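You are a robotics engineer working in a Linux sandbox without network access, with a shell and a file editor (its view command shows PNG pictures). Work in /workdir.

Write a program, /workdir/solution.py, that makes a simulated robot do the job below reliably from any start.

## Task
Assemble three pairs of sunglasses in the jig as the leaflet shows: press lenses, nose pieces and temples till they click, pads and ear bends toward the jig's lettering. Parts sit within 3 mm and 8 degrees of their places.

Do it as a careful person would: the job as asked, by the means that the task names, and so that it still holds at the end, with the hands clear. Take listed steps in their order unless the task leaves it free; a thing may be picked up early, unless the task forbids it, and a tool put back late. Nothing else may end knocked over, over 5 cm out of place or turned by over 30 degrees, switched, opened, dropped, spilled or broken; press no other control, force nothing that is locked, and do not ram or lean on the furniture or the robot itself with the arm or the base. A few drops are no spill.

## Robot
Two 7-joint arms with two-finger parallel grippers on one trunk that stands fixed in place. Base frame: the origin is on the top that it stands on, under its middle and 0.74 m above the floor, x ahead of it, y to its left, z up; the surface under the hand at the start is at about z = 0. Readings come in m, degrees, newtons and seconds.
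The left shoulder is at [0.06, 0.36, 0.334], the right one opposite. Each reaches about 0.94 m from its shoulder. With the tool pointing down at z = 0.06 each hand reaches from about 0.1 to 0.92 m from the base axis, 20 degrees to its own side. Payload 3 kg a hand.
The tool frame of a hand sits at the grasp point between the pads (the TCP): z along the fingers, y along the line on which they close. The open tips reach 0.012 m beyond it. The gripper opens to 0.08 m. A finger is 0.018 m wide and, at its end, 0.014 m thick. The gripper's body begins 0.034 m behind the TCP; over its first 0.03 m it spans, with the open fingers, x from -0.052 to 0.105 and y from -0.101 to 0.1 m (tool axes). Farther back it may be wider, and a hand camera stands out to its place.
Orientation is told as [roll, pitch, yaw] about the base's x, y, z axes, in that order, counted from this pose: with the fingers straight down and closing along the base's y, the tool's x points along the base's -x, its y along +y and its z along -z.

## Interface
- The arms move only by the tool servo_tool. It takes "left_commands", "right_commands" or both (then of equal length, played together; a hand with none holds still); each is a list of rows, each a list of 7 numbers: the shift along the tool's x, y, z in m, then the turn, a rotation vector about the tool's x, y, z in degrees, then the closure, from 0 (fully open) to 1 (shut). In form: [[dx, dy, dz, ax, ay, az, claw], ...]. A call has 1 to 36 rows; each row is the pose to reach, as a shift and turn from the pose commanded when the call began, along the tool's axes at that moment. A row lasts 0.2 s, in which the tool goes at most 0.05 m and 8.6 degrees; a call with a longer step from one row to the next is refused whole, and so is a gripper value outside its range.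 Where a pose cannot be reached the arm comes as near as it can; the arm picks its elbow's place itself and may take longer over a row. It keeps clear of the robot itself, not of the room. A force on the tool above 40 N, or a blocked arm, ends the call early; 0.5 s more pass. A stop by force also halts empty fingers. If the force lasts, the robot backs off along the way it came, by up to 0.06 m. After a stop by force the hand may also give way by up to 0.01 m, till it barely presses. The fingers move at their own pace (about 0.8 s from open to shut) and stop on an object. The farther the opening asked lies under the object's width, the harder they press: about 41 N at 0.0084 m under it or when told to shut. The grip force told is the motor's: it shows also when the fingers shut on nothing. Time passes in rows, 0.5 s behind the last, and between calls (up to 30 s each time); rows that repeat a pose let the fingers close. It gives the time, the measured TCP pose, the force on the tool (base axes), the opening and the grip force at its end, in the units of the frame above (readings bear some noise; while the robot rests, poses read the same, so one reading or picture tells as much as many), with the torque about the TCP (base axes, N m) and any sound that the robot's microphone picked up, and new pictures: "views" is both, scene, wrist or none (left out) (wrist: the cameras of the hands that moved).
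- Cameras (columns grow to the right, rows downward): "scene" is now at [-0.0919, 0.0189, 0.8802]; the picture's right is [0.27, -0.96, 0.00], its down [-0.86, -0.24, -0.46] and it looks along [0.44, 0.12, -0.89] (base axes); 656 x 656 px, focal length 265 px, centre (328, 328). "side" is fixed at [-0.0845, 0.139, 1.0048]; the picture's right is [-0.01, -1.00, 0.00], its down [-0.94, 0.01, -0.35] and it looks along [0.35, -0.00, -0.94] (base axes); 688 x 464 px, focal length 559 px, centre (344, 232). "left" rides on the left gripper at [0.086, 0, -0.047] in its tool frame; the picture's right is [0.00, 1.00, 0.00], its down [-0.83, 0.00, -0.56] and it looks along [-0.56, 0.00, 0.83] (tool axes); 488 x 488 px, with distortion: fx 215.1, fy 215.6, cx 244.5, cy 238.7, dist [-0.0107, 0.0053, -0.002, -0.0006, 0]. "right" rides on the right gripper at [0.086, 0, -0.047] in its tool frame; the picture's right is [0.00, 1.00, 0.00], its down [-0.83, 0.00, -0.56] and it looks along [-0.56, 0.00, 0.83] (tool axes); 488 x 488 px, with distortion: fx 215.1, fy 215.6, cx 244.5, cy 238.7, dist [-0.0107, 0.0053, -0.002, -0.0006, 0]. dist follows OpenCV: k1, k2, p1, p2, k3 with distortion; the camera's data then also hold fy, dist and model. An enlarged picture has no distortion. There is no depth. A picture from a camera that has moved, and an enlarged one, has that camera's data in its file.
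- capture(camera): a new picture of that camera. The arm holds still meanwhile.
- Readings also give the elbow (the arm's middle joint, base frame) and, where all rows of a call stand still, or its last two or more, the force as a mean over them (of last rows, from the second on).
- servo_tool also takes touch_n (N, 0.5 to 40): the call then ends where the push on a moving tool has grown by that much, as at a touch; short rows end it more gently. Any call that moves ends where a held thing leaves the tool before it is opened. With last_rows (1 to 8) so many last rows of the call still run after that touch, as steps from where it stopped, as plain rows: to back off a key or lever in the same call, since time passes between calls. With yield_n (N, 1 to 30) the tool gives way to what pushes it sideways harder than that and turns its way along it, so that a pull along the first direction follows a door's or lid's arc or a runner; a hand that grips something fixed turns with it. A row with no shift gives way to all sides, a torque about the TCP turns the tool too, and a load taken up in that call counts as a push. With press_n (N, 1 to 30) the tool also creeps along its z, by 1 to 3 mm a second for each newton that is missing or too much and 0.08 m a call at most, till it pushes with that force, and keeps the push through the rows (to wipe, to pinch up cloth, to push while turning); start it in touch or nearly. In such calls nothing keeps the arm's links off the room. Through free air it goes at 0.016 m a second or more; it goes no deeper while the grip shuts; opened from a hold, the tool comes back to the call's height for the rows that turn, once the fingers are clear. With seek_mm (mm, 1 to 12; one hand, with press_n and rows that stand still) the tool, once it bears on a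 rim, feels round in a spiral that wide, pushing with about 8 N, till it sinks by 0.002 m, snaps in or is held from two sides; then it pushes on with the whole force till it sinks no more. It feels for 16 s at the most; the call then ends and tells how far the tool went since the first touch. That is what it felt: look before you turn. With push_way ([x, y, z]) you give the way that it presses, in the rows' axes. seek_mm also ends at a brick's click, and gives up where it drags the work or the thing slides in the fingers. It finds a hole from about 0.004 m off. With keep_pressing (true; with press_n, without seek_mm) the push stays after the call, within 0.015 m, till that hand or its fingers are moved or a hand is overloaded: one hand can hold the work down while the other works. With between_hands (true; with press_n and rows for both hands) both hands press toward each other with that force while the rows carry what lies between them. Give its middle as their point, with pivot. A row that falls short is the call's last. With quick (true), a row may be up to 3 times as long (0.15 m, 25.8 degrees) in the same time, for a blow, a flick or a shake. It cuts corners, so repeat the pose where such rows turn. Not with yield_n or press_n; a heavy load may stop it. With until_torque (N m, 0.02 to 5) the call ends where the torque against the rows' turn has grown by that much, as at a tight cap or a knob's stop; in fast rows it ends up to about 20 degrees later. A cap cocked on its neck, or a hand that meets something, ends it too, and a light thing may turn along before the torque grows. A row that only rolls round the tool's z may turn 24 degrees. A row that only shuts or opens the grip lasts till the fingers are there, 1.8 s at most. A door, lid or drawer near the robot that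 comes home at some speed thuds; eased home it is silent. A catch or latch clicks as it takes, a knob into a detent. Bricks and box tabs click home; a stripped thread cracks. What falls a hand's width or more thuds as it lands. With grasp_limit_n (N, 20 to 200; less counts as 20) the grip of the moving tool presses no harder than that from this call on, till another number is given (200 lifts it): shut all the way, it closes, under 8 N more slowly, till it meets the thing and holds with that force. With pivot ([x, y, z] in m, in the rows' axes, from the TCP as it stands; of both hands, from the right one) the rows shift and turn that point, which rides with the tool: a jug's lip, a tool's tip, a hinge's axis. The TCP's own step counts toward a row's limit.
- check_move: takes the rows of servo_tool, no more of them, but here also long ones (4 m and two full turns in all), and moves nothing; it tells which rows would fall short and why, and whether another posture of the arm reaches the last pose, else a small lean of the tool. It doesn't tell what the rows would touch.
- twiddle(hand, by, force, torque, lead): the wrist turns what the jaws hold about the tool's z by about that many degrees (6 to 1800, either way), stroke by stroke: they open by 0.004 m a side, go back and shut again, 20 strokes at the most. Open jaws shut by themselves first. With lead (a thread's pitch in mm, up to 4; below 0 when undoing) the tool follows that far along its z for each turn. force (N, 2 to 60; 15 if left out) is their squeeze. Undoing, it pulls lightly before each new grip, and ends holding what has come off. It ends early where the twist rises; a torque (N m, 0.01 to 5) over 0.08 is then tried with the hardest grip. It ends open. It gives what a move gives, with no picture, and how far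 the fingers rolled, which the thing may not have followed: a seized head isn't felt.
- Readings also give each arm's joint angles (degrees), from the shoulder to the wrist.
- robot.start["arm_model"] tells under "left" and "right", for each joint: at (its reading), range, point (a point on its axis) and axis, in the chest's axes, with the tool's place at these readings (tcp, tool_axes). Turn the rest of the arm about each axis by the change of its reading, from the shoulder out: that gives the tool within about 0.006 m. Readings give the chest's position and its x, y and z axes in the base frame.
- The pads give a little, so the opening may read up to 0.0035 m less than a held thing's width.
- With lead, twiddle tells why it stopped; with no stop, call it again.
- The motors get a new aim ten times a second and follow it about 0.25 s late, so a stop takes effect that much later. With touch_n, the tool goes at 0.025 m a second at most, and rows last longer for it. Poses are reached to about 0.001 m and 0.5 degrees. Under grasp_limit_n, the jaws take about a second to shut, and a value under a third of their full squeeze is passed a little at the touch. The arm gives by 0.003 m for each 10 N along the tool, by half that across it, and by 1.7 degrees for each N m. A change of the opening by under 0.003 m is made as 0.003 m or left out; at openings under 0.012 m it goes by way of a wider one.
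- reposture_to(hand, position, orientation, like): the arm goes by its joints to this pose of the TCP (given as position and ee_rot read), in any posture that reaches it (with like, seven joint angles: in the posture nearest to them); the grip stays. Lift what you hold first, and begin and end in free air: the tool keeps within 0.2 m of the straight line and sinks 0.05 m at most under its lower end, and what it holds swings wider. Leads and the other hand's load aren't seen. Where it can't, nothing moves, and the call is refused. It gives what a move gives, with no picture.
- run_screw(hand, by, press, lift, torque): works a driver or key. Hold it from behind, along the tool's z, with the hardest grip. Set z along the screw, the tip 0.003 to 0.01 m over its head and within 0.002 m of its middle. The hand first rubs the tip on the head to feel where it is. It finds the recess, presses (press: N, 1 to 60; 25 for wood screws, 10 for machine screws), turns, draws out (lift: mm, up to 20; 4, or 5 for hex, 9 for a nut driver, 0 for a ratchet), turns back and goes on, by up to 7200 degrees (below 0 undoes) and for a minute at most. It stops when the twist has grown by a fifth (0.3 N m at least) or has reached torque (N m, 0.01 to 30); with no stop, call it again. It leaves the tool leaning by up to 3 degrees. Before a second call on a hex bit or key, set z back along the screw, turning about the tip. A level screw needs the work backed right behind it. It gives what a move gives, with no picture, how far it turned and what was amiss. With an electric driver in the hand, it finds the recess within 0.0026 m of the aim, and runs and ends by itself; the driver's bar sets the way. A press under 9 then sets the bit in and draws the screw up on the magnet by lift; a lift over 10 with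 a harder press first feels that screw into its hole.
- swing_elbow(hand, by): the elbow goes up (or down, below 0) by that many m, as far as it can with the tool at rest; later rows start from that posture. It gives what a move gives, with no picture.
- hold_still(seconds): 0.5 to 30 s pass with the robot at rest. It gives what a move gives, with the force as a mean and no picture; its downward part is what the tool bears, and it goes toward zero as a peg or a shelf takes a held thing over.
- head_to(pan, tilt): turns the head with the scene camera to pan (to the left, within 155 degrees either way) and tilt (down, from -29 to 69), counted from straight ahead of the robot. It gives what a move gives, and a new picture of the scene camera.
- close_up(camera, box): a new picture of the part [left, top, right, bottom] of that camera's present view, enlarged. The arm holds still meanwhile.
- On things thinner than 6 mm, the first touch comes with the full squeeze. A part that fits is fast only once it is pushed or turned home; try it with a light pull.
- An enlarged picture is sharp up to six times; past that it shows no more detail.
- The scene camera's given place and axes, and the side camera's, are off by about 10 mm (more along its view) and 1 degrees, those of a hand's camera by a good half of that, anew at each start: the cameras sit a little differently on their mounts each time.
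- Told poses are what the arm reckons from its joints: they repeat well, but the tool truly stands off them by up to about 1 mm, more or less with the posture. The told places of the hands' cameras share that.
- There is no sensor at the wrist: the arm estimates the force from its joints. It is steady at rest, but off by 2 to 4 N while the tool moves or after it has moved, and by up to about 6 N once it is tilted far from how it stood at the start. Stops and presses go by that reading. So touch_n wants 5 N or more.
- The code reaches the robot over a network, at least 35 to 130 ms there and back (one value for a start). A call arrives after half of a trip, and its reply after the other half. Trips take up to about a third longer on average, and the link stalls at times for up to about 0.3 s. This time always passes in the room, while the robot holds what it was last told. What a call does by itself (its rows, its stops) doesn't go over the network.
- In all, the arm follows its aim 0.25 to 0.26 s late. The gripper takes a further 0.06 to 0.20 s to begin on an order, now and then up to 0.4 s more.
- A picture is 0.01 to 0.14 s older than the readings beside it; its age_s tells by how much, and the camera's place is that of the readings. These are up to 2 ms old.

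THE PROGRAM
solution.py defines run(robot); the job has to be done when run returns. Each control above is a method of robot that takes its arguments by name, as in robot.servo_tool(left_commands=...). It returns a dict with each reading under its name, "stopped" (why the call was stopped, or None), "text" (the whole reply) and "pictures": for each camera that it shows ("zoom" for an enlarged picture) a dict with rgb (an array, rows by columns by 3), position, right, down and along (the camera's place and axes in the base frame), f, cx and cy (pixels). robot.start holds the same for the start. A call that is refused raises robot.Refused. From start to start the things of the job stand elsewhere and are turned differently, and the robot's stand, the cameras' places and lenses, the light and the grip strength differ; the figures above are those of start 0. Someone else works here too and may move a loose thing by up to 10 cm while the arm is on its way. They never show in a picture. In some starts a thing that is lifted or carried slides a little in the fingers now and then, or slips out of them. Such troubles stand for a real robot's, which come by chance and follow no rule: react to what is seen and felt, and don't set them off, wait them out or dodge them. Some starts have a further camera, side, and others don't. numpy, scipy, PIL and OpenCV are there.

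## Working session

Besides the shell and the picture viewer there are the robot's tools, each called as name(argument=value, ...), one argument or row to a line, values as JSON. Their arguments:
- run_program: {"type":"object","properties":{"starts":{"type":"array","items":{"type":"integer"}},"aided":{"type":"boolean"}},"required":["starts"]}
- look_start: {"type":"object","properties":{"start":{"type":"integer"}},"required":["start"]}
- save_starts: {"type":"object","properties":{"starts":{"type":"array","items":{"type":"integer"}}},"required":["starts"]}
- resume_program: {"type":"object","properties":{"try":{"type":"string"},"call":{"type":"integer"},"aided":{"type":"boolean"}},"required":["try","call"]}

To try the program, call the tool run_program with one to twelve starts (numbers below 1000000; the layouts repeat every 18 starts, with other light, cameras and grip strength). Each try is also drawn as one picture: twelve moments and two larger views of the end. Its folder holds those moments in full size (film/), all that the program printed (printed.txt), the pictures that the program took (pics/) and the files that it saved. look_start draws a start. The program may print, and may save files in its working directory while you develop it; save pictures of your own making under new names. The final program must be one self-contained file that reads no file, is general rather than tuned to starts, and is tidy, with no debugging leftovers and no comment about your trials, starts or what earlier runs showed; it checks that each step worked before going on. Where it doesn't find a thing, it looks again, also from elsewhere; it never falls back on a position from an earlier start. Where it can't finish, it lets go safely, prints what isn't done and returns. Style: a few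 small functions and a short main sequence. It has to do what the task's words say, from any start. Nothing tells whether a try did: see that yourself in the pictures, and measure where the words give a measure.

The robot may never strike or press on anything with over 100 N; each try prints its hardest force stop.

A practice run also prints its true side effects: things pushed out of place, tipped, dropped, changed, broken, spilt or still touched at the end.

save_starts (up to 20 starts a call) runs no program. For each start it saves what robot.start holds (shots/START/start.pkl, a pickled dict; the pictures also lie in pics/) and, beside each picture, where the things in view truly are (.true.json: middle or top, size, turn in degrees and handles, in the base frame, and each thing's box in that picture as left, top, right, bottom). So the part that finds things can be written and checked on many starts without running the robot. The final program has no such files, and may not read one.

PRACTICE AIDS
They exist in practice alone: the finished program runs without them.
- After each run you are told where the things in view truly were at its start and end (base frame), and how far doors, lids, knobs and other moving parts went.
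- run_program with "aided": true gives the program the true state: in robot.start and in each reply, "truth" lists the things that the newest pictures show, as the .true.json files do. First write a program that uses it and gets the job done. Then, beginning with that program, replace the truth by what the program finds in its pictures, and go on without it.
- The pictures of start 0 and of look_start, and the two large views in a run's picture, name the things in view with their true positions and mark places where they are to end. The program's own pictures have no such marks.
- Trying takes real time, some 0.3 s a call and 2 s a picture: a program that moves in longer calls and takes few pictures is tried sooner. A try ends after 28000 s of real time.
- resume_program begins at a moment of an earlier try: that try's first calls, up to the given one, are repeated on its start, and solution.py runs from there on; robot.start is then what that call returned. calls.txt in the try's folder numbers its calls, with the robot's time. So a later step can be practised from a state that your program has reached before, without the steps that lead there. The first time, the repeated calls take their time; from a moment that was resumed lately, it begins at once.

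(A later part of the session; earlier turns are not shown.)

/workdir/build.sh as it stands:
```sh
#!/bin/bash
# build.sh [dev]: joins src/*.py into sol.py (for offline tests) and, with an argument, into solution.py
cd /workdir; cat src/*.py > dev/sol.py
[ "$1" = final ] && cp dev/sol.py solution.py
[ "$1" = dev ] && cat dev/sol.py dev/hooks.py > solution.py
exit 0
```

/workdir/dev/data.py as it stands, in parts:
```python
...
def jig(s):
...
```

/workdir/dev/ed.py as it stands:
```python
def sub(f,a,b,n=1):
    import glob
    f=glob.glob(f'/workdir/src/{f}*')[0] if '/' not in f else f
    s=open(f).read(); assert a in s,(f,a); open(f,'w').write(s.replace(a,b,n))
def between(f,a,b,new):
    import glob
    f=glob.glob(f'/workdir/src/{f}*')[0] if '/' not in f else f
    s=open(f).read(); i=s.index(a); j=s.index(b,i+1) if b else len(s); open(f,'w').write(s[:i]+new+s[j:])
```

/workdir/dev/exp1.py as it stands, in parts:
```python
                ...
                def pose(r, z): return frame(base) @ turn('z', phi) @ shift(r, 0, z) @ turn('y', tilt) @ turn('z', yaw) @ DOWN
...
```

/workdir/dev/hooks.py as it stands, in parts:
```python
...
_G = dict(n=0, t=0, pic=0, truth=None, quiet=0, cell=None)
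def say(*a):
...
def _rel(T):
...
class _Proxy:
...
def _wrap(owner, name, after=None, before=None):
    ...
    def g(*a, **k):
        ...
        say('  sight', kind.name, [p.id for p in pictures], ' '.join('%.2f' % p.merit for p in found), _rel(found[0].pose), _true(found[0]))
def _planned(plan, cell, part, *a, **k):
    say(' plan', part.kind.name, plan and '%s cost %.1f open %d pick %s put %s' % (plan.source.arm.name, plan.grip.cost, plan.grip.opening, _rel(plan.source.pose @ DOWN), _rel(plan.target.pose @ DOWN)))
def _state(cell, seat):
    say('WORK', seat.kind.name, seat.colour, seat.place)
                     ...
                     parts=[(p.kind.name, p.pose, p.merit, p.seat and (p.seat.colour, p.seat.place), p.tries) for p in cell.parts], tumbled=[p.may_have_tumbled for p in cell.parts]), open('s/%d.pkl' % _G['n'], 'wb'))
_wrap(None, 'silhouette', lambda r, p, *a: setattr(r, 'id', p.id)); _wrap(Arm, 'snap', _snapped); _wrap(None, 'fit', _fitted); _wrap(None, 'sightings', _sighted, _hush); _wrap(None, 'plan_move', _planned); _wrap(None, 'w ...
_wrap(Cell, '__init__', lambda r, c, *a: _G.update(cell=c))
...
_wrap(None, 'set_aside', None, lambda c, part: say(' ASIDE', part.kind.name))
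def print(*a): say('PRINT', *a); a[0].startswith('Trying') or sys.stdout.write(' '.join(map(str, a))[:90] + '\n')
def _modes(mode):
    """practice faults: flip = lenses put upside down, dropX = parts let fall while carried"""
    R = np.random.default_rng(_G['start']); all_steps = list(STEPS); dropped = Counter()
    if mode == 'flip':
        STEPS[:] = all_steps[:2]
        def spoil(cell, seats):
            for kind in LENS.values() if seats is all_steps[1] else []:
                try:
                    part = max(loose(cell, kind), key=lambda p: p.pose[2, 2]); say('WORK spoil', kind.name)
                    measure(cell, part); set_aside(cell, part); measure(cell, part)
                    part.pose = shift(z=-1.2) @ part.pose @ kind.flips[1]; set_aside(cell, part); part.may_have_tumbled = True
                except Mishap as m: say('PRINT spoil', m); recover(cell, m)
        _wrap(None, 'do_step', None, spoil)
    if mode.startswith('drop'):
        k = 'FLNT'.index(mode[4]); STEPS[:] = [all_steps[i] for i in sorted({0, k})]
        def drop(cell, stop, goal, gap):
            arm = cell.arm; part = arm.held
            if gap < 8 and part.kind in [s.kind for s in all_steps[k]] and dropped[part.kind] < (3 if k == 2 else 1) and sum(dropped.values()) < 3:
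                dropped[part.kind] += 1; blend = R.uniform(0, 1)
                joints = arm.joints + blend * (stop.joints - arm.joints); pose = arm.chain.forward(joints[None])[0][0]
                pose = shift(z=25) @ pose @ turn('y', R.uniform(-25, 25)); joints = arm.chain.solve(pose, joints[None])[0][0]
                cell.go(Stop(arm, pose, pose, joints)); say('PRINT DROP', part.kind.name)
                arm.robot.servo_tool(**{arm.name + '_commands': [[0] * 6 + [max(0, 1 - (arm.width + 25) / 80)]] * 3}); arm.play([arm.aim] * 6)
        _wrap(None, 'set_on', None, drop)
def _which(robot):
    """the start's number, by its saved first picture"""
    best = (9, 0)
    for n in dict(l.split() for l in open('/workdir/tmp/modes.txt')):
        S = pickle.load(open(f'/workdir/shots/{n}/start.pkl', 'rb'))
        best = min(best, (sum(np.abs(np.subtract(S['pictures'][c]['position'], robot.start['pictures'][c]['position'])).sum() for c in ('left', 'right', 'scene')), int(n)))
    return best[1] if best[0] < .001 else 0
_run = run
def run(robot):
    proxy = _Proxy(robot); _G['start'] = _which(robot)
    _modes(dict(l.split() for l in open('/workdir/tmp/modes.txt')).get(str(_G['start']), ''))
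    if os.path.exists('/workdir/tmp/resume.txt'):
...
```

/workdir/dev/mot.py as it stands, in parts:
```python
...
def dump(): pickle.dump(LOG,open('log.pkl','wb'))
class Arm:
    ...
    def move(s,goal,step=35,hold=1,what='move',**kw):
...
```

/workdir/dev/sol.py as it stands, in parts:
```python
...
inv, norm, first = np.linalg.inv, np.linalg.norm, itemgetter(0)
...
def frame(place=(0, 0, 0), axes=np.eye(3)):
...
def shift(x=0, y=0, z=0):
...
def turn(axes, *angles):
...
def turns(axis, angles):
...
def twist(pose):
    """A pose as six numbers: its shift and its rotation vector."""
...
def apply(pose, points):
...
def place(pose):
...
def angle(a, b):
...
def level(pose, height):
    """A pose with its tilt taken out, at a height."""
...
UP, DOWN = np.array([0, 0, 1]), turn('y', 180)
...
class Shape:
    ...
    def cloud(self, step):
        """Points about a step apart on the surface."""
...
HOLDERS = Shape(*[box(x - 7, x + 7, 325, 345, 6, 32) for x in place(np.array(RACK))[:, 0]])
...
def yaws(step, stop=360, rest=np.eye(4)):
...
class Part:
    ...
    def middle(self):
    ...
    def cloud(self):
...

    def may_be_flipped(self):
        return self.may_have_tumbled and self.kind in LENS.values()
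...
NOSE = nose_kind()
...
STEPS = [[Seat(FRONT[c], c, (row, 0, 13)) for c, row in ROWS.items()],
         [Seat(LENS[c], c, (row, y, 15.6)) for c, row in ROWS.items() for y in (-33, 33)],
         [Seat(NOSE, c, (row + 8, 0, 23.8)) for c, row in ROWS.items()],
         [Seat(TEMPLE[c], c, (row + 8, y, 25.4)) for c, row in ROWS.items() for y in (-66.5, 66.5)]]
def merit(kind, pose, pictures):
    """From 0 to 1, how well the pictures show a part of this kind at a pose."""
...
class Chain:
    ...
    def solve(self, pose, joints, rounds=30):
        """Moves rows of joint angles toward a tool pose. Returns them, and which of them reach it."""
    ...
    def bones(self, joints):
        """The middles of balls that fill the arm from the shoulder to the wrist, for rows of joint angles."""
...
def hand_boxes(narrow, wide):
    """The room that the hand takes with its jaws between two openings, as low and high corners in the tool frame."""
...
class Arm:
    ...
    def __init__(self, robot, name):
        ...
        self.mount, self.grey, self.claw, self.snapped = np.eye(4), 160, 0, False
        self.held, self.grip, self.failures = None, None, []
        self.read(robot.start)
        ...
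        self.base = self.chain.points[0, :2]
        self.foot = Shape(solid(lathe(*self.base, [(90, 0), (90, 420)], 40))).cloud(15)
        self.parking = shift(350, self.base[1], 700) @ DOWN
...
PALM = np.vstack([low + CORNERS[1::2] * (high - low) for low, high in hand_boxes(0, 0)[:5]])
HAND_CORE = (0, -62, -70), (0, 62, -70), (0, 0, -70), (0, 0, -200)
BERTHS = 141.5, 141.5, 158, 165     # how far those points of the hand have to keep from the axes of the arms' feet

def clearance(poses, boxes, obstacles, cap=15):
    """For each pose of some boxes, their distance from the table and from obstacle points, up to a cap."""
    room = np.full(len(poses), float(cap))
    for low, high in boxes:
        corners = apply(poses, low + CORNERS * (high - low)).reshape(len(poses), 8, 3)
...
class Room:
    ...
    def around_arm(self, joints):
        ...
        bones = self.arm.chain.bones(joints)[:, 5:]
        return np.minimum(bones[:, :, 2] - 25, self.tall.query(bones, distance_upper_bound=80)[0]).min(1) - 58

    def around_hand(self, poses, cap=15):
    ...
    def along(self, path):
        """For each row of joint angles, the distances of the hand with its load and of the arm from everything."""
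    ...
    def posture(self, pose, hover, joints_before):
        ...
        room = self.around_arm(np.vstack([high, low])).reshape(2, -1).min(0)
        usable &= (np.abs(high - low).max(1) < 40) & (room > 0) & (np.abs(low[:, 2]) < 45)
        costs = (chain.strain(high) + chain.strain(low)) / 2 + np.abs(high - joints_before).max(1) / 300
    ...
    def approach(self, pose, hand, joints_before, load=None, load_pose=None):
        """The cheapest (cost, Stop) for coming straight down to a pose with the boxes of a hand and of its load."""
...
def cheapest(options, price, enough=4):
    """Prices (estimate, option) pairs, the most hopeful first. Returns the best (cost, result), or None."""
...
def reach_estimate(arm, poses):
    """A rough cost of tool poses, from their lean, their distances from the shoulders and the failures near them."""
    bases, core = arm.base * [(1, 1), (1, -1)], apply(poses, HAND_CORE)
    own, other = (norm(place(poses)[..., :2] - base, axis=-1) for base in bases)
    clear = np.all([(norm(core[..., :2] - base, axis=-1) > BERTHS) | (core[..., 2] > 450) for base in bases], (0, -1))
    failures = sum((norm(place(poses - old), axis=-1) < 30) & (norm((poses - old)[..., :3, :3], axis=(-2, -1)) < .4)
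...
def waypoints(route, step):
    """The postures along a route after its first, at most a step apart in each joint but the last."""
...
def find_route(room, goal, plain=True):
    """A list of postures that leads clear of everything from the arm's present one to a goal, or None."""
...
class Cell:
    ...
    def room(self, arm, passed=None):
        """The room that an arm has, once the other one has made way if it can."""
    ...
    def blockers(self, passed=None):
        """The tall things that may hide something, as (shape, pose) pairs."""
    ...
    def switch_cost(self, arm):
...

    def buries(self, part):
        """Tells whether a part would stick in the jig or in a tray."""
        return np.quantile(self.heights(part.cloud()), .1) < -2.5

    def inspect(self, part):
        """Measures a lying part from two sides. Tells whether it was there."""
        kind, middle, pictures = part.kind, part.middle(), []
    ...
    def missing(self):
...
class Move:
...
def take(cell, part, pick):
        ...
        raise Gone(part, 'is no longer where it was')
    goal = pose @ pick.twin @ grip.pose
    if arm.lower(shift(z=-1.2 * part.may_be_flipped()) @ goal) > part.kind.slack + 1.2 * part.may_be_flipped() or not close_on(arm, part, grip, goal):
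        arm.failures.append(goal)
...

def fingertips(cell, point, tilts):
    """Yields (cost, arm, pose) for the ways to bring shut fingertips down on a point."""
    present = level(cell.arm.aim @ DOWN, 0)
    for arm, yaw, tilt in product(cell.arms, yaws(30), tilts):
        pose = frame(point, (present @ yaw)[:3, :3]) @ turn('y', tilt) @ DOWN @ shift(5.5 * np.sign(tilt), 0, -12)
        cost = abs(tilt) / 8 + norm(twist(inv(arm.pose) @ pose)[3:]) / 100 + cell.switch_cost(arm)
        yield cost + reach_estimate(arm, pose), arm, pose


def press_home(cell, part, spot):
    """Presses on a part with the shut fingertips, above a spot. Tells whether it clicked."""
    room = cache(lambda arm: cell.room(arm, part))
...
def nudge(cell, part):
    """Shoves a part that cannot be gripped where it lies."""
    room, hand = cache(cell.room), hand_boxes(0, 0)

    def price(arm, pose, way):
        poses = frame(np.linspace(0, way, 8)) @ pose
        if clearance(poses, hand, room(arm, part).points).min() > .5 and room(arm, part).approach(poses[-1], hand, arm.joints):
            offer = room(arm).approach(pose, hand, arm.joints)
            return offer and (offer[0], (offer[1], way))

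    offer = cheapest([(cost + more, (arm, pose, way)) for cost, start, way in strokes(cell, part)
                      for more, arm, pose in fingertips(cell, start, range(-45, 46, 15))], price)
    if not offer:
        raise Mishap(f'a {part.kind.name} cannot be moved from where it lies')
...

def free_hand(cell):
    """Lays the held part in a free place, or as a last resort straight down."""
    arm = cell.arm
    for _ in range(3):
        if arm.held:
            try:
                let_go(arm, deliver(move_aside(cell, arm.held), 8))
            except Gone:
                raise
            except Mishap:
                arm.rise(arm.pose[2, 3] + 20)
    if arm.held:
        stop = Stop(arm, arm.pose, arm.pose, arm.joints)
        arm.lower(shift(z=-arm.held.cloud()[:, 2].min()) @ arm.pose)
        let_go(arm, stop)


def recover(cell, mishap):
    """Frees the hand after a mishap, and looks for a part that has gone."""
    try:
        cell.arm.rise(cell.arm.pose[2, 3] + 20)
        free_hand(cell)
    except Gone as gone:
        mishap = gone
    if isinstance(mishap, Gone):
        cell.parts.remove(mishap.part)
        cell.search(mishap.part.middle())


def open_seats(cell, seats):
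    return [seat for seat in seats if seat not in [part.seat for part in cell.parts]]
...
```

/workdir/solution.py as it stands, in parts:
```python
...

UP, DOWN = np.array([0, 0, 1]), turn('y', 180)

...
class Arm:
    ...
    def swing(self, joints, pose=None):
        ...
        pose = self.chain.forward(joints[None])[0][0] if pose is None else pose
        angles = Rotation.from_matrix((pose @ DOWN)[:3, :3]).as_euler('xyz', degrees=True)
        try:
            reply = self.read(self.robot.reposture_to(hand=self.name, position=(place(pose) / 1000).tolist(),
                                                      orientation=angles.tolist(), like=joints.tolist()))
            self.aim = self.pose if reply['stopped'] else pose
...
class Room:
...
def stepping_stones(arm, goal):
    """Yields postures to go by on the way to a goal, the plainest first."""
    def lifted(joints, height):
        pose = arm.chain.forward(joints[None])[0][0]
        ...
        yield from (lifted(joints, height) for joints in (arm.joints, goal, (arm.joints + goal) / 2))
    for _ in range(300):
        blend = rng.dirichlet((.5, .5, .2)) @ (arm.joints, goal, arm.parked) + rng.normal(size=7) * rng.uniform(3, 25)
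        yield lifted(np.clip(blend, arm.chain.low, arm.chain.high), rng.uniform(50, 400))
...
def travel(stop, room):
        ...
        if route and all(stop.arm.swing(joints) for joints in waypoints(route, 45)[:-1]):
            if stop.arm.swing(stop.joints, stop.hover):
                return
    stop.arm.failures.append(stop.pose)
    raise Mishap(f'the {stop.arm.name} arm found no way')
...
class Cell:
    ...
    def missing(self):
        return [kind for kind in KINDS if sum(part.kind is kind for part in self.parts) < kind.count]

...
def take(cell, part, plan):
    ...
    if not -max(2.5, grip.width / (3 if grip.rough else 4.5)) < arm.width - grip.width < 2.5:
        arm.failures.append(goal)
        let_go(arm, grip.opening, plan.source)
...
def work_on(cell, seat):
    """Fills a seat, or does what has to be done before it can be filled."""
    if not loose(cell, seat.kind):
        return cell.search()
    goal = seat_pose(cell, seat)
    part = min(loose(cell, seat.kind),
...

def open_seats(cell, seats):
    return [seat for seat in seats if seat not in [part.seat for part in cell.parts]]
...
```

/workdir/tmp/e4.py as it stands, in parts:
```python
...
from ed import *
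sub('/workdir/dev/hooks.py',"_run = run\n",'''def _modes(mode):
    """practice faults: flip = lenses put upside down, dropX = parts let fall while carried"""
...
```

View /workdir/shots/11/pics/000_scene.png

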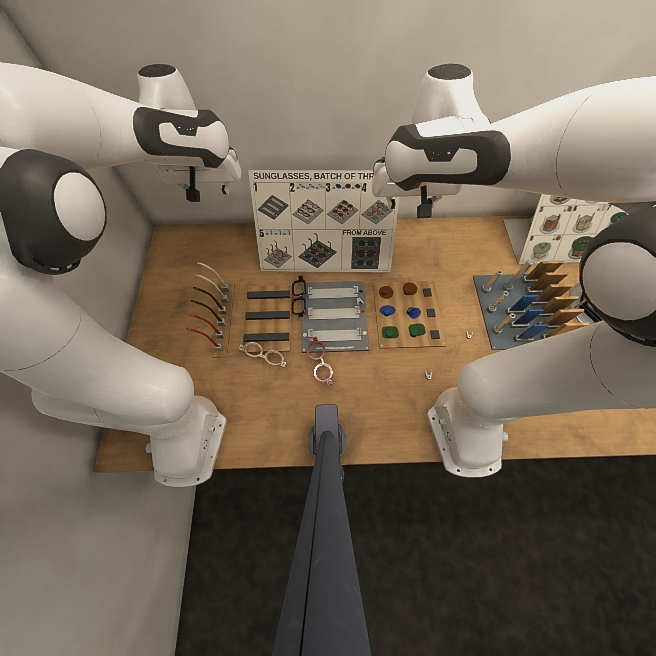

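```bash
cd /workdir && python - <<'EOF'
import sys; sys.path.insert(0,'dev')
from ed import *
sub('50',"[(90, 0), (90, 420)], 40","[(100, 0), (100, 20), (82, 50), (82, 420)], 40")
between('60','HAND_CORE =','\n\n\ndef clearance',"KNUCKLES, BERTH = ((0, -62, -70), (0, 62, -70)), 141.5     # the robot keeps these that far from its feet's axes")
sub('60',"apply(poses, HAND_CORE)","apply(poses, KNUCKLES)")
sub('60',"> BERTHS)","> BERTH)")
sub('60',"bases, core =","bases, ends =")
sub('60',"(norm(core[..., :2] - base, axis=-1) > BERTH) | (core[..., 2] > 450)","(norm(ends[..., :2] - base, axis=-1) > BERTH) | (ends[..., 2] > 450)")
sub('60',"""        return np.minimum(bones[:, :, 2] - 25, self.tall.query(bones, distance_upper_bound=80)[0]).min(1) - 58
""","""        beside = np.hypot(norm(bones[:, :, :2] - self.arm.base * (1, -1), axis=2), np.maximum(bones[:, :, 2] - 400, 0))
        return np.min([bones[:, :, 2] - 25, beside - 102, self.tall.query(bones, distance_upper_bound=80)[0]], (0, 2)) - 58
""")
between('80','def fingertips','def press_home','''def fingertips(cell, point, tilts):
    """Yields (cost, arm, pose) for the ways to bring shut fingertips down on a point."""
    leaning = np.array([turn('y', tilt) @ DOWN @ shift(5.5 * np.sign(tilt), 0, -12) for tilt in tilts])
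    poses = frame(point, level(cell.arm.aim @ DOWN, 0)[:3, :3]) @ np.vstack(np.array(yaws(30))[:, None] @ leaning)
    for arm in cell.arms:
        costs = angle(-poses[:, :3, 2], UP) / 8 + norm(twist(inv(arm.pose) @ poses)[:, 3:], axis=1) / 100
        costs += cell.switch_cost(arm) + reach_estimate(arm, poses)
        yield from ((cost, arm, pose) for cost, pose in zip(costs, poses) if cost < np.inf)


''')
between('80','    room, hand = cache(cell.room)','    offer = cheapest([(cost + more','''    room, hand = cache(cell.room), hand_boxes(0, 0)
    others = room(cell.arm, part).points
    others = others[norm(others - part.middle(), axis=1) < 300]

    def price(arm, pose, way):
        poses = frame(np.linspace(0, way, 8)) @ pose
        if clearance(poses, hand[5:], others, 1).min() > .5 and clearance(poses, hand[:5], others, 1).min() > .5:
            offer = room(arm).approach(pose, hand, arm.joints)
            return offer and room(arm, part).approach(poses[-1], hand, arm.joints) and (offer[0], (offer[1], way))

''')
EOF
./build.sh; export OMP_NUM_THREADS=1; (timeout 500 python tmp/dry.py 1 4 5 6 7 8 17 > tmp/ap1.txt 2>&1 &); timeout 500 python tmp/dry.py 10 11 12 13 14 15 16 > tmp/ap2.txt 2>&1; sleep 20; cat tmp/ap1.txt tmp/ap2.txt
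```

```text
1 030_start37 173s | cream_front NOROUTE (11s) [no way.] | cream_front L3.8 NOROUTE (20s) [no way.] NOROUTE NOROUTE NOROUTE | cream_front L3.8 NOROUTE (21s) [no way.] NOROUTE NOROUTE NOROUTE | cream_front NUDGE | cream_front L3.8 
4 030_start40 16s | cream_front L0.0 aside:red front->[160  40] | red_front L2.0 aside:nose piece->[200 -80] 
5 030_start41 23s | green_lens NUDGE | green_lens NUDGE | green_lens NUDGE | green_lens [a green lens cannot be moved from where it lie] | green_lens [a green lens cannot be moved from where it lie] | green_lens [a green lens cannot be moved from where it lie] STOPPED  
6 030_start42 33s | green_lens R3.2 | nose_piece Rr4.5 aside:nose piece->[ 508 -172] | nose_piece Rr4.0 aside:nose piece->[ 510 -169] 
7 030_start43 11s | black_front R4.0 
8 030_start44 20s | black_front L0.0 aside:nose piece->[200  60] | nose_piece Rr3.5 aside:nose piece->[199 -60] 
17 025_start35 25s | red_front R1.5 aside:nose piece->[199  59] | red_front R0.2 aside:nose piece->[200 -61] | nose_piece Lr3.6 aside:nose piece->[ 200 -141] 
10 024_start28 29s | cream_front R4.0 | black_front R0.2 aside:nose piece->[150  89] | nose_piece Rr3.9 aside:nose piece->[ 310 -110] | nose_piece Rr3.3 aside:nose piece->[150 -31] 
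11 030_start47 19s | cream_front L0.0 aside:red front->[160  30] | red_front R0.0 aside:nose piece->[200 -50] | blue_lens NUDGE | blue_lens L0.0 aside:green lens->[200  30] | blue_lens NUDGE | blue_lens NUDGE | blue_lens NUDGE | blue_lens NUDGE | blue_lens NUDGE STOPPED  
12 025_start12 18s | black_front R0.2 aside:nose piece->[200 -60] | nose_piece Rr4.1 aside:nose piece->[200  60] 
13 025_start31 269s | cream_front R0.0 aside:red front->[160  80] | cream_front R0.2 aside:nose piece->[200 -80] | nose_piece (40s) [a nose piece cannot be moved from where it lie] | nose_piece (41s) [a nose piece cannot be moved from where it lie] | nose_piece (41s) [a nose piece cannot be moved from where it lie] | nose_piece (45s) [a nose piece cannot be moved from where it lie] | nose_piece (46s) [a nose piece cannot be moved from where it lie] | nose_piece (44s) [a nose piece cannot be moved from where it lie] STOPPED  
14 025_start14 15s | cream_front R0.0 aside:nose piece->[200 -39] 
15 025_start33 16s 
16 030_start52 15s | blue_lens NUDGE | blue_lens NUDGE | blue_lens L0.0 aside:green lens->[200 -50] | blue_lens NUDGE | blue_lens NUDGE | blue_lens NUDGE | blue_lens NUDGE STOPPED  
```

```bash
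cd /workdir && ALL=1 dev/sum.sh 025_start31 | cut -c1-200 | tail -16; cat > tmp/t5.py <<'EOF'
import sys; sys.path.insert(0,'/workdir/dev'); sys.path.insert(0,'/workdir/tmp')
from tools import *
from why import *
ims=[]
for r,xy in (('025_start31',(540,2)),('030_start41',(238,-339)),('030_start37',(227,375))):
    c=first_state(r); p=min(c.parts,key=lambda p:norm(p.middle()[:2]-xy)); print(r,p.kind.name,show(p.pose),'rel',show(inv(c.jig)@p.pose),'leaflet',show(c.jig@c.leaflet))
    table(c,p,rough=True)
    best=[(ids,f[0][0]) for name,ids,f in stream(rundir(r)+'/sight.pkl') if name==p.kind.name and f and norm(place(f[0][1])-place(p.pose))<6]
    ids=best[-1][0] if len(best[-1][0])>1 else best[0][0]
    ims.append(cv2.resize(annotated(r,ids[0]),(500,500)))
cv2.imwrite('tmp/a.png',np.hstack(ims)[:,:,::-1])
EOF
python tmp/t5.py | cut -c1-260
```

```text
116 black front: L0.0 [a black front slipped out of the fingers.] REF REF REF S['black front']
234 red front: aside(cream front) L0.0 [a cream front is no longer where it was.] S[]
257 black front: L0.2 g0.1 ok
287 red front: aside(cream front) R0.0 g0.3
309 red front: R0.0 g0.9 ok
333 cream front: aside(nose piece) R0.2 g-1.2
355 cream front: R0.0 [a cream front slipped out of the fingers.] S[]
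403 cream front: [a blue lens is no longer where it was.] S[]
418 cream front: [a brown lens is no longer where it was.] S['brown lens']
510 cream front: R0.0 g-0.2 ok
542 blue lens: R0.0 g3.8 PT ok
575 blue lens: [a blue lens is no longer where it was.] S[]
589 blue lens: L0.0 g4.2 !624 PT ok
625 brown lens: R0.0 g4.2 PT ok
659 green lens: [a green lens is no longer where it was.] S[]
679 brown lens: L0.0 g4.0 !708 !709 PF CRASH
025_start31 nose piece [535.    2.2   7.5] [ 88.2  16.5 179.6] rel [ 169.9 -217.5    7.7] [ 88.2  16.5 179.7] leaflet [528.3 213.1  -0.2] [0.  0.  0.9]
left {'snug': 792}
   best snug ('snug-3.1', 24, 5.7)
right {'snug': 792}
   best snug ('snug-3.1', 24, 5.7)
030_start41 green lens [ 238.4 -339.1   17. ] [26.2 -2.2  2. ] rel [ -75.9 -259.4   16.8] [26.2 -2.2  2.1] leaflet [477.4 -94.5   0.2] [ 0.   0.  -0.8]
left {'snug': 228, 'line': 2}
   best snug ('snug-0.9', 46, 6.0)
right {'snug': 228, 'line': 2}
   best snug ('snug-0.9', 46, 6.0)
030_start37 cream front [227.7 375.4   3.1] [ 0.1 -8.4 -3.9] rel [-138.5  354.8    2.4] [ 0.1 -8.4 -3.7] leaflet [522.2  45.1   0.7] [0.  0.  4.1]
left {'snug': 295, 'line': 5, 'OK': 2, 'post': 4, 'noIK': 2}
   best snug ('snug-0.6', 37, 5.0)
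    [('OK3.7', 12, 3.8), ('OK4.1', 12, 3.8)]
    [('post r-20/j17/q11 r-47/j11/q52 r-22/j9/q10 r-47/j12/q56 r-31/j9/q22 r-47/j12/q59', 21, 4.0), ('post r-8/j22/q-25 r-9/j22/q-22 r-47/j11/q52 r-22/j12/q8 r-47/j12/q56 r-31/j9/q22 r-47/j12/q59', 21, 4.0), ('post r-48/j8/q11 r-53/j8/q54 r-50/j8/q14 r-53/j8/q
right {'snug': 295, 'line': 5, 'noIK': 8}
   best snug ('snug-0.6', 37, 5.0)
```

View /workdir/tmp/a.png

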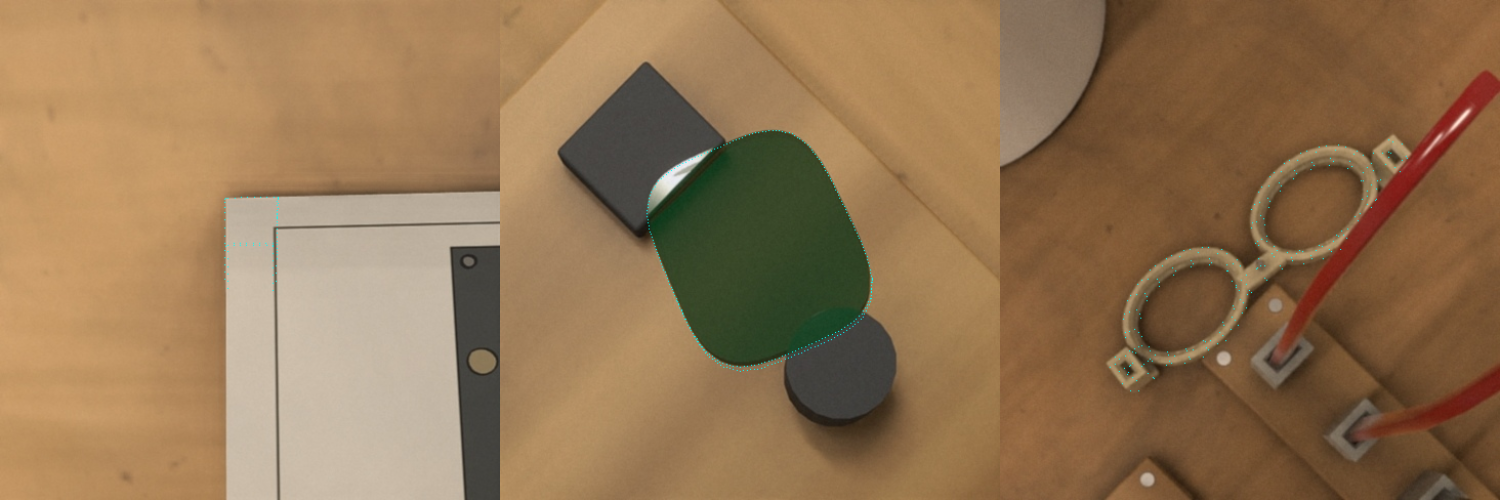

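```bash
cd /workdir && cat > tmp/t6.py <<'EOF'
import sys; sys.path.insert(0,'/workdir/dev'); sys.path.insert(0,'/workdir/tmp')
from tools import *
from why import *
r='025_start31'; c=first_state(r); p=min(c.parts,key=lambda p:norm(p.middle()[:2]-(540,2)))
best=[(ids,f[0][0]) for name,ids,f in stream(rundir(r)+'/sight.pkl') if name==p.kind.name and f and norm(place(f[0][1])-place(p.pose))<12]; print(best)
for ids,_ in best:
    P=[lpic(r,i) for i in ids]; m0=merit(NOSE,p.pose,P)
    for q in P: q.blockers=c.blockers(p)
    print(ids,m0,merit(NOSE,p.pose,P))
c=first_state('030_start37'); p=min(c.parts,key=lambda p:norm(p.middle()[:2]-(227,375))); seat=STEPS[0][0]
m=Move(c,p,seat_pose(c,seat)[None],turns('x',p.kind.leans)); k=m.pick(); a=k.stop.arm
print(a.name,show(k.stop.pose@DOWN),show(k.stop.hover@DOWN),k.stop.joints.round(),a.chain.low,a.chain.high)
room=c.room(a)
j=k.stop.joints
for dz in range(0,400,30):
    j,ok=a.chain.solve(shift(z=dz)@k.stop.hover,j[None]); j=j[0]; print(dz,ok,j.round(),room.along(j[None]).round())
EOF
python tmp/t6.py | cut -c1-260
```

```text
[([27, 28], np.float64(0.38873473339447645))]
[27, 28] 0.39278600245990053 0.39108661700806935
left [237.5 442.4  22.9] [-8.5  9.8 84.7] [237.5 442.4  62.9] [-8.5  9.8 84.7] [-101.   20.   73.  164.  143.  -10.  -88.] [-160.  -95. -160.   10. -160.  -29. -205.] [160.  95. 160. 170. 160. 175. 115.]
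0 [ True] [-101.   20.   73.  164.  143.  -10.  -88.] [[15. 19.]]
30 [ True] [-119.   20.   87.  163.  156.  -16. -104.] [[15.  8.]]
60 [ True] [-136.   21.  104.  163.  160.  -22. -107.] [[15.  4.]]
90 [ True] [-148.   25.  118.  163.  160.  -29. -105.] [[15.  7.]]
120 [False] [-157.   29.  129.  165.  160.  -29. -103.] [[15. 17.]]
150 [False] [-160.   33.  137.  165.  160.  -29. -100.] [[ 15. 201.]]
180 [False] [-160.   38.  143.  166.  160.  -29.  -98.] [[ 15. 218.]]
210 [False] [-160.   42.  147.  166.  160.  -29.  -95.] [[ 15. 237.]]
240 [False] [-160.   47.  151.  165.  160.  -29.  -92.] [[ 15. 258.]]
270 [False] [-160.   51.  153.  164.  160.  -29.  -89.] [[ 15. 282.]]
300 [False] [-160.   54.  156.  162.  160.  -29.  -86.] [[ 15. 308.]]
330 [False] [-160.   58.  158.  160.  160.  -29.  -84.] [[ 15. 336.]]
360 [False] [-160.   60.  160.  157.  160.  -29.  -82.] [[ 15. 365.]]
390 [False] [-160.   62.  160.  154.  160.  -29.  -80.] [[ 15. 391.]]
```

```bash
cd /workdir && python - <<'EOF'
import sys; sys.path.insert(0,'dev')
from ed import *
sub('60',"(np.abs(low[:, 2]) < 45)","(np.maximum(np.abs(high), np.abs(low))[:, 2] < 47)")
between('70','    def buries','    def inspect','''    def buries(self, part):
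        """Tells whether a part would stick in the jig, a tray or the leaflet."""
        x, y, z = apply(inv(self.jig @ self.leaflet), part.cloud()).T
        return np.quantile(self.heights(part.cloud()), .1) < -2.5 or np.mean((abs(y) < 215) & (x > .58 * z)) > .3

''')
EOF
./build.sh; export OMP_NUM_THREADS=1; cat >> tmp/t6.py <<'EOF'
EOF
python - <<'EOF'
import sys; sys.path.insert(0,'/workdir/dev'); sys.path.insert(0,'/workdir/tmp')
from dry import *
for L in range(18):
    c=first_state(R[L]); print(L,[(p.kind.name,p.middle().round()) for p in c.parts if c.buries(p)],[k.name for k in c.missing()])
EOF
timeout 400 python tmp/dry.py 1
```

```text
0 [('blue lens', array([ 366., -138.,   17.])), ('green lens', array([ 291., -147.,   16.])), ('green lens', array([ 293., -212.,   17.])), ('brown lens', array([ 437., -139.,   19.]))] []
1 [('nose piece', array([ 198., -210.,   -2.])), ('blue lens', array([ 368., -137.,   15.])), ('blue lens', array([ 366., -209.,   17.])), ('green lens', array([ 302., -145.,   16.])), ('brown lens', array([ 430., -207.,   19.]))] []
2 [] []
3 [] []
4 [('nose piece', array([ 321., -275.,    9.])), ('blue lens', array([ 366., -210.,   19.])), ('blue lens', array([ 367., -138.,   16.])), ('green lens', array([ 289., -214.,   16.])), ('green lens', array([ 297., -132.,   15.])), ('brown lens', array([ 440., -212.,   19.])), ('brown lens', array([ 440., -140.,   20.])), ('nose piece', array([401.,  50.,  10.]))] []
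5 [('blue lens', array([ 315., -242.,   19.])), ('green lens', array([ 240., -244.,   18.]))] []
6 [('blue lens', array([316.,  11.,  20.])), ('green lens', array([245., -53.,  20.]))] []
7 [('blue lens', array([ 366., -139.,   20.])), ('green lens', array([ 296., -204.,   19.])), ('green lens', array([ 293., -138.,   19.]))] []
8 [('green lens', array([ 291., -311.,   18.]))] []
9 [('blue lens', array([ 312., -245.,   15.])), ('blue lens', array([ 313., -321.,   18.])), ('green lens', array([ 249., -234.,   15.]))] []
10 [('green lens', array([245., 117.,  18.])), ('nose piece', array([396., 242.,   8.]))] []
11 [('blue lens', array([ 367., -189.,   19.])), ('green lens', array([ 299., -269.,   19.])), ('green lens', array([ 293., -189.,   18.]))] []
12 [('blue lens', array([ 367., -239.,   18.])), ('blue lens', array([ 364., -313.,   20.])), ('green lens', array([ 294., -239.,   18.])), ('nose piece', array([ 444., -113.,    6.]))] ['black temple']
13 [('nose piece', array([201.,  17.,   1.])), ('green lens', array([292.,  61.,  17.])), ('nose piece', array([540.,   2.,   9.])), ('nose piece', array([272., 167.,   6.]))] []
14 [('blue lens', array([ 365., -143.,   17.])), ('blue lens', array([ 367., -219.,   19.])), ('green lens', array([ 294., -215.,   16.])), ('green lens', array([ 295., -146.,   16.])), ('brown lens', array([ 437., -212.,   20.])), ('brown lens', array([ 436., -139.,   19.])), ('nose piece', array([307.,  31.,  11.]))] []
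15 [('blue lens', array([370., -34.,  19.])), ('green lens', array([291., -33.,  18.]))] []
16 [('blue lens', array([ 367., -188.,   20.])), ('green lens', array([ 294., -188.,   19.])), ('green lens', array([ 290., -267.,   19.]))] []
17 [('blue lens', array([ 363., -237.,   20.])), ('nose piece', array([ 364., -101.,   10.]))] ['black temple']
1 030_start37 67s | cream_front NUDGE (16s) | cream_front L3.5 NOROUTE (23s) [no way.] aside:cream front->[ 160 -119] 
```

```bash
cd /workdir && cat > tmp/t7.py <<'EOF'
import sys; sys.path.insert(0,'/workdir/dev'); sys.path.insert(0,'/workdir/tmp')
from dry import *
c=first_state('030_start37'); p=min(c.parts,key=lambda p:norm(p.middle()[:2]-(227,375))); seat=STEPS[0][0]
nudge(c,p); print('nudged to',p.middle(), show(c.arm.pose@DOWN), c.arm.name)
m=Move(c,p,seat_pose(c,seat)[None],turns('x',p.kind.leans)); k=m.pick(); a=k.stop.arm
print(a.name,show(k.stop.pose@DOWN),show(k.stop.hover@DOWN),k.stop.joints.round())
sol.take(c,p,k); o=m.onward(a,a.grip,a.joints); s=o[1].stop; print(show(s.hover@DOWN),s.joints.round())
room=c.room(a); j=k.stop.joints
for dz in range(0,300,30):
    j,ok=a.chain.solve(shift(z=dz)@k.stop.hover,j[None]); j=j[0]; print(dz,ok,j.round(),room.along(j[None]).round())
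print(room.along(waypoints([a.joints,s.joints],8)).round().T)
pickle.dump((a.joints,s.joints),open('tmp/j.pkl','wb'))
for i in range(3): t=time.time(); r=find_route(room,s.joints); print(r and np.round(r),time.time()-t)
EOF
OMP_NUM_THREADS=1 python tmp/t7.py | cut -c1-260
```

```text
nudged to [220.19 413.15   9.23] [232.5 326.3  22.8] [  0.  45. -75.] right
left [230.9 479.6  22.1] [  8.4   0.1 -93.9] [230.9 479.6  62.1] [  8.4   0.1 -93.9] [ -96.    9.   37.  166. -145.   -3.   -8.]
[301.5  87.5  76.7] [  0.   -0.  -90.1] [ 48.   5.  -0. 162.  -0.  13. -42.]
0 [ True] [ -96.    9.   37.  166. -145.   -3.   -8.] [[15.  4.]]
30 [ True] [ -98.   -1.   39.  168. -138.  -12.  -14.] [[15.  5.]]
60 [ True] [ -98.  -10.   40.  168. -137.  -21.  -12.] [[15.  5.]]
90 [ True] [ -96.  -18.   39.  168. -139.  -29.   -9.] [[15.  4.]]
120 [False] [ -58.  -18.    9.  164. -160.  -29.   20.] [[ 15. -15.]]
150 [False] [ -56.  -24.    6.  165. -160.  -29.   20.] [[15. -8.]]
180 [False] [ -54.  -29.    5.  165. -160.  -29.   21.] [[15. -4.]]
210 [False] [ -53.  -33.    3.  164. -160.  -29.   22.] [[15. -1.]]
240 [False] [ -52.  -37.    2.  163. -160.  -29.   23.] [[15.  3.]]
270 [False] [ -51.  -41.    1.  162. -160.  -29.   24.] [[12.  6.]]
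[[  1.  -6.  -4. -14. -27. -34. -27. -14. -11. -17. -13.   3.  11.  15.  15.  15.  15.  15.  15.]
 [ 17.   3.  -9. -28. -37. -40. -31. -12.   9.  84.  85.  86.  87.  88.  89.  91.  92.  93.  94.]]
None 18.832372188568115
[[ -96.    9.   37.  166. -145.   -3.   -8.]
 [ -80.   -6.   30.  167. -141.  -15.   -3.]
 [ -73.  -29.   32.  166. -158.  -25.   22.]
 [ -49.  -34.   12.  167. -160.  -29.   31.]
 [ -52.  -39.    2.  162. -160.  -29.   24.]
 [  48.    5.   -0.  162.   -0.   13.  -42.]] 9.856948614120483
None 18.9699969291687
```

```bash
cd /workdir && python -c "import scipy; print(scipy.__version__)"; python - <<'EOF'
import sys; sys.path.insert(0,'dev')
from ed import *
sub('10','''UP, DOWN =''','''def roll_pitch_yaw(pose):
    (ahead, _, _), (_, cosine, sine), (drop, _, _) = (inv(level(pose, 0)) @ pose)[:3, :3]
    return np.degrees(np.arctan2((-sine, -drop, pose[1, 0]), (cosine, ahead, pose[0, 0])))


UP, DOWN =''')
sub('50',"        angles = Rotation.from_matrix((pose @ DOWN)[:3, :3]).as_euler('xyz', degrees=True)\n","")
sub('50',"orientation=angles.tolist(), like","orientation=roll_pitch_yaw(pose @ DOWN).tolist(), like")
sub('50',"self.held, self.grip, self.failures = None, None, []","self.held, self.grip, self.failures, self.trail = None, None, [], []")
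sub('60',"""the plainest first.\"\"\"
""","""the plainest first: the way it came is one.\"\"\"
""")
sub('60',"""    for _ in range(300):
        blend""","""    yield from arm.trail
    for _ in range(300):
        blend""")
sub('60',"""            if stop.arm.swing(stop.joints, stop.hover):
                return""","""            if stop.arm.swing(stop.joints, stop.hover):
                stop.arm.trail = [*route[-2::-1], *stop.arm.trail][:12]
                return""")
sub('40',"""    def may_be_flipped""","""    def is_doubtful(self):
        \"\"\"A part that has defied several tries may be a mistaken sighting.\"\"\"
        return not self.seat and self.tries % 5 == 4

    def may_be_flipped""")
sub('70',"""        return [kind for kind in KINDS if sum(part.kind is kind for part in self.parts) < kind.count]""",
"""        known = [part.kind for part in self.parts if not part.is_doubtful()]
        return [kind for kind in KINDS if known.count(kind) < kind.count]""")
sub('80',"""    if not loose(cell, seat.kind):
        return cell.search()
""","""    if all(part.is_doubtful() for part in loose(cell, seat.kind)):
        cell.search()
    if not loose(cell, seat.kind):
        raise Mishap(f'a {seat.kind.name} was not found')
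""")
between('80',"    goal = pose @ pick.twin @ grip.pose\n","        arm.failures.append(goal)","""    goal, deeper = pose @ pick.twin @ grip.pose, 1.2 * part.may_be_flipped()
    if arm.lower(shift(z=-deeper) @ goal) > part.kind.slack + deeper or not close_on(arm, part, grip, goal):
""")
between('80',"def free_hand","def open_seats",'''def free_hand(cell):
    """Lays the held part in a free place, or as a last resort straight down."""
    arm = cell.arm
    for _ in range(3):
        if arm.held:
            try:
                let_go(arm, deliver(move_aside(cell, arm.held), 8))
            except Gone:
                raise
            except Mishap:
                arm.rise(arm.pose[2, 3] + 20)
    if arm.held:
        stop = Stop(arm, arm.pose, arm.pose, arm.joints)
        arm.lower(shift(z=-arm.held.cloud()[:, 2].min()) @ arm.pose)
        let_go(arm, stop)


def recover(cell, mishap):
    """Frees the hand after a mishap, and looks for a part that has gone."""
    try:
        cell.arm.rise(cell.arm.pose[2, 3] + 20)
        free_hand(cell)
    except Gone as gone:
        mishap = gone
    if isinstance(mishap, Gone):
        cell.parts.remove(mishap.part)
        cell.search(mishap.part.middle())


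''')
H='/workdir/dev/hooks.py'
between(H,'def _planned','def _state','''def _planned(k, move):
    say(' plan', move.kind.name, k and '%s cost %.1f open %d%s pick %s' % (k.stop.arm.name, k.grip.cost, k.grip.opening, ' rough' * k.grip.rough, _rel(k.stop.pose @ DOWN)))
''')
sub(H,"_wrap(None, 'plan_move', _planned)","_wrap(Move, 'pick', _planned)")
sub(H,"def print(*a)","""_wrap(None, 'hand_over', lambda r, c, g: say(' PASSED', twist(inv(g.pose) @ c.arm.grip.pose), 'w', c.arm.width), lambda c, g: say(' ASIDE', 'RELAY'))
_wrap(None, 'bow', lambda r, *a: say('  bow', np.round(r, 2).tolist()))
_wrap(None, 'check_side', lambda r, c: say(' ASIDE', 'side %s' % ('flipped' if (inv(_G['g1']) @ c.arm.grip.pose)[2, 2] < 0 else 'same')), lambda c: _G.update(g1=c.arm.grip.pose))
_wrap(None, 'set_on', None, lambda c, way, gap: say('  put', _rel(way.stop.pose @ DOWN), 'goal', _rel(way.goal)))
def print(*a)""")
between(H,"def _modes","def _which",'''def _modes(mode):
    """practice faults: flip = lenses put upside down, dropX = parts let fall while carried, tossX = the same from a steeply leaning hand"""
    R = np.random.default_rng(_G['start']); all_steps = list(STEPS); dropped = Counter()
    if mode == 'flip':
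        STEPS[:] = all_steps[:2]
        def spoil(cell, seats):
            for kind in LENS.values() if seats is all_steps[1] else []:
                try:
                    part = max(loose(cell, kind), key=lambda p: p.pose[2, 2]); say('WORK spoil', kind.name)
                    measure(cell, part); m = move_aside(cell, part); down = m.goals[:, 2, 2] < 0
                    m = Move(cell, part, m.goals[down][:12], turns('y', [0]), m.costs[:1, down][:, :12]); m.may_pass = lambda: True
                    m.second_grips = None; gs = [g._replace(pose=kind.flips[1] @ g.pose) for g in kind.grips if g.cost < 1.2]
                    m.seconds = cache(lambda arm: sorted([(6 + c + w.grip.cost, w) for c, w in filter(None, [m.way(arm, g, arm.parked) for g in gs])], key=first))
                    if not (k := m.pick()): continue
                    take(cell, part, k); stop = deliver(m, 8); let_go(cell.arm, stop)
                    part.pose = shift(z=1) @ part.pose @ kind.flips[1]; part.may_have_tumbled = True; part.tries = -2
                except Mishap as e: say('PRINT spoil', e); recover(cell, e)
        _wrap(None, 'do_step', None, spoil)
    if mode[:4] in ('drop', 'toss'):
        k = 'FLNT'.index(mode[4]); STEPS[:] = [all_steps[i] for i in sorted({0, k})]
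        def drop(cell, way, gap):
            arm = cell.arm; part = arm.held; stop = way.stop
            if gap < 8 and part.kind in [s.kind for s in all_steps[k]] and dropped[part.kind] < (3 if k == 2 else 1) and sum(dropped.values()) < 3:
                dropped[part.kind] += 1; blend = R.uniform(0, 1)
                joints = arm.joints + blend * (stop.joints - arm.joints); pose = arm.chain.forward(joints[None])[0][0]
                pose = shift(z=25) @ pose @ turn('y', R.uniform(-25, 25)); joints = arm.chain.solve(pose, joints[None])[0][0]
                if mode[:4] == 'toss':
                    tries = [frame(place(cell.jig) + (R.uniform(-190, -150), R.uniform(-80, 80), 95)) @ yaw @ turn('y', -80) @ DOWN for yaw in yaws(20)]
                    room = cell.room(arm); tries = [t for t in tries if room.around_hand(t[None])[0] > 10]
                    offer = cheapest([(0, (t, t, arm.joints)) for t in tries], room.posture)
                    if offer: pose, joints = offer[1].pose, offer[1].joints
                cell.go(Stop(arm, pose, pose, joints)); say('PRINT DROP', part.kind.name)
                arm.robot.servo_tool(**{arm.name + '_commands': [[0] * 6 + [max(0, 1 - (arm.width + 25) / 80)]] * 3}); arm.play([arm.aim] * 6)
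        _wrap(None, 'set_on', None, drop)
''')
EOF
./build.sh dev; python - <<'EOF'
import sys; sys.path.insert(0,'/workdir/dev')
from tools import *
for i in range(5):
    T=frame(axes=Rotation.random().as_matrix()); print(np.abs(turn('xyz',*roll_pitch_yaw(T))-T).max())
T=turn('xyz',20,90,50); print(np.abs(turn('xyz',*roll_pitch_yaw(T))-T).max())
import solution
EOF
```

```text
1.16.1
1.1102230246251565e-16
2.220446049250313e-16
4.163336342344337e-16
4.440892098500626e-16
4.440892098500626e-16
4.440892098500626e-16
```

```bash
cd /workdir && cat > tmp/t8.py <<'EOF'
import sys; sys.path.insert(0,'/workdir/dev'); sys.path.insert(0,'/workdir/tmp')
from dry import *
Rg=np.random.default_rng(int(sys.argv[1]))
for trial in range(int(sys.argv[2])):
    L=Rg.choice([0,3,6,9,10,13,15,16]); c=first_state(R[L]); which=trial%3
    step=(3,1,0)[which]; seats=STEPS[step]; k=Rg.integers(len(seats)); target=seats[k]
    for s in [s for st in STEPS[:step] for s in st]+seats[:k]:
        if loose(c,s.kind): p=loose(c,s.kind)[0]; p.pose,p.seat=seat_pose(c,s),s
    if not loose(c,target.kind): continue
    p=loose(c,target.kind)[0]
    for o in loose(c,target.kind)[1:]: c.parts.remove(o)
    rest=p.kind.rests[Rg.integers(2) if which==0 else 1]
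    while True:
        pose=c.jig@shift(Rg.uniform(-200,100),Rg.uniform(-330,300))@turn('z',Rg.uniform(0,360))@rest@shift(*-p.kind.shape.middle)
        g=c.heights(apply(pose,p.kind.cloud)); pose=shift(z=-g.min())@pose; g=g-g.min()
        others=np.vstack([o.cloud() for o in c.parts if o is not p]+[apply(c.jig,HOLDERS.cloud(4))])
        if KDTree(others[:,:2]).query(apply(pose,p.kind.cloud)[:,:2])[0].min()>3 and np.median(g)<8 and min(norm(place(pose)[:2]-a.base) for a in c.arms)>170: break
    p.pose=pose; c.missing=lambda:[]
    print(L,p.kind.name,target.place,show(inv(c.jig)@pose),'\n     ',dry(c,[[target]]),flush=True)
EOF
export OMP_NUM_THREADS=1; (timeout 500 python tmp/t8.py 1 12 > tmp/ap1.txt 2>&1 &); timeout 500 python tmp/t8.py 2 12 > tmp/ap2.txt 2>&1; sleep 10; cat tmp/ap1.txt tmp/ap2.txt | cut -c1-330
```

```text
9 red temple (8, 66.5, 25.4) [-101.   305.3    2.3] [-90.    0.  112.3] 
      14s | red_temple NUDGE (11s) | red_temple R4.0 RELAY 
16 green lens (72, 33, 15.6) [-191.7  144.7    1.8] [ 180.     0.  -166.3] 
      6s | green_lens Lr4.1 RELAY 
9 black front (72, 0, 13) [-135.2   31.5   11.8] [180.  -11.    1.6] 
      15s | black_front L1.5 aside:nose piece->[550 300] | black_front NUDGE | black_front NUDGE | black_front NUDGE | black_front NUDGE | black_front NUDGE | black_front NUDGE STOPPED  
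6 red temple (8, 66.5, 25.4) [  30.7 -190.4    8.3] [-90.    0.  114.7] 
      6s | red_temple R4.2 RELAY 
16 green lens (72, -33, 15.6) [-136.3 -254.6    1.8] [-180.     0.  -157.1] 
      6s | green_lens Lr4.0 RELAY 
10 black front (72, 0, 13) [-133.7  -47.2   12.3] [180.  -11.    7.3] 
      35s | black_front L0.2 aside:nose piece->[150 -71] | black_front L0.0 aside:green lens->[150  49] | black_front NUDGE | black_front R0.0 aside:green lens->[150  49] | black_front R0.0 aside:green lens->[150  49] | black_front R0.0 aside:green lens->[150  49] | black_front R0.0 aside:green lens->[150  49] | black_front R0.0
9 black temple (80, 66.5, 25.4) [-226.9  236.4    2.3] [-90.    0.  -57.7] 
      3s | black_temple R5.5 RELAY 
9 blue lens (-72, 33, 15.6) [-152.4  256.3    2. ] [-180.     0.  -146.9] 
      6s | blue_lens Rr4.1 RELAY 
3 black front (72, 0, 13) [-134.9   -4.    11.3] [180. -11.  -1.] 
      13s | black_front NUDGE | black_front R0.0 aside:nose piece->[201  60] | black_front NUDGE | black_front NUDGE | black_front NUDGE | black_front NUDGE | black_front NUDGE STOPPED  
13 red temple (8, -66.5, 25.4) [-168.3  -25.9    8. ] [ -90.    0. -166.] 
      4s | red_temple L4.8 
3 green lens (72, 33, 15.6) [  63.1 -286.4   14. ] [-180.     0.  -117.9] 
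      5s | green_lens Rr3.3 RELAY 
3 red front (0, 0, 13) [-123.9 -295.    11.3] [180.  -11.    5.4] 
      13s | red_front NUDGE | red_front NUDGE | red_front NUDGE | red_front NUDGE | red_front NUDGE | red_front NUDGE STOPPED  
15 cream temple (-64, 66.5, 25.4) [  71.9 -333.4    8. ] [  90.    0. -144.] 
      15s | cream_temple L5.2 aside:cream temple->[ 200 -100] | cream_temple L4.0 RELAY (10s) 
6 green lens (72, -33, 15.6) [-143.6 -295.3    1.1] [180.   0.  99.] 
      5s | green_lens Lr5.8 RELAY 
```

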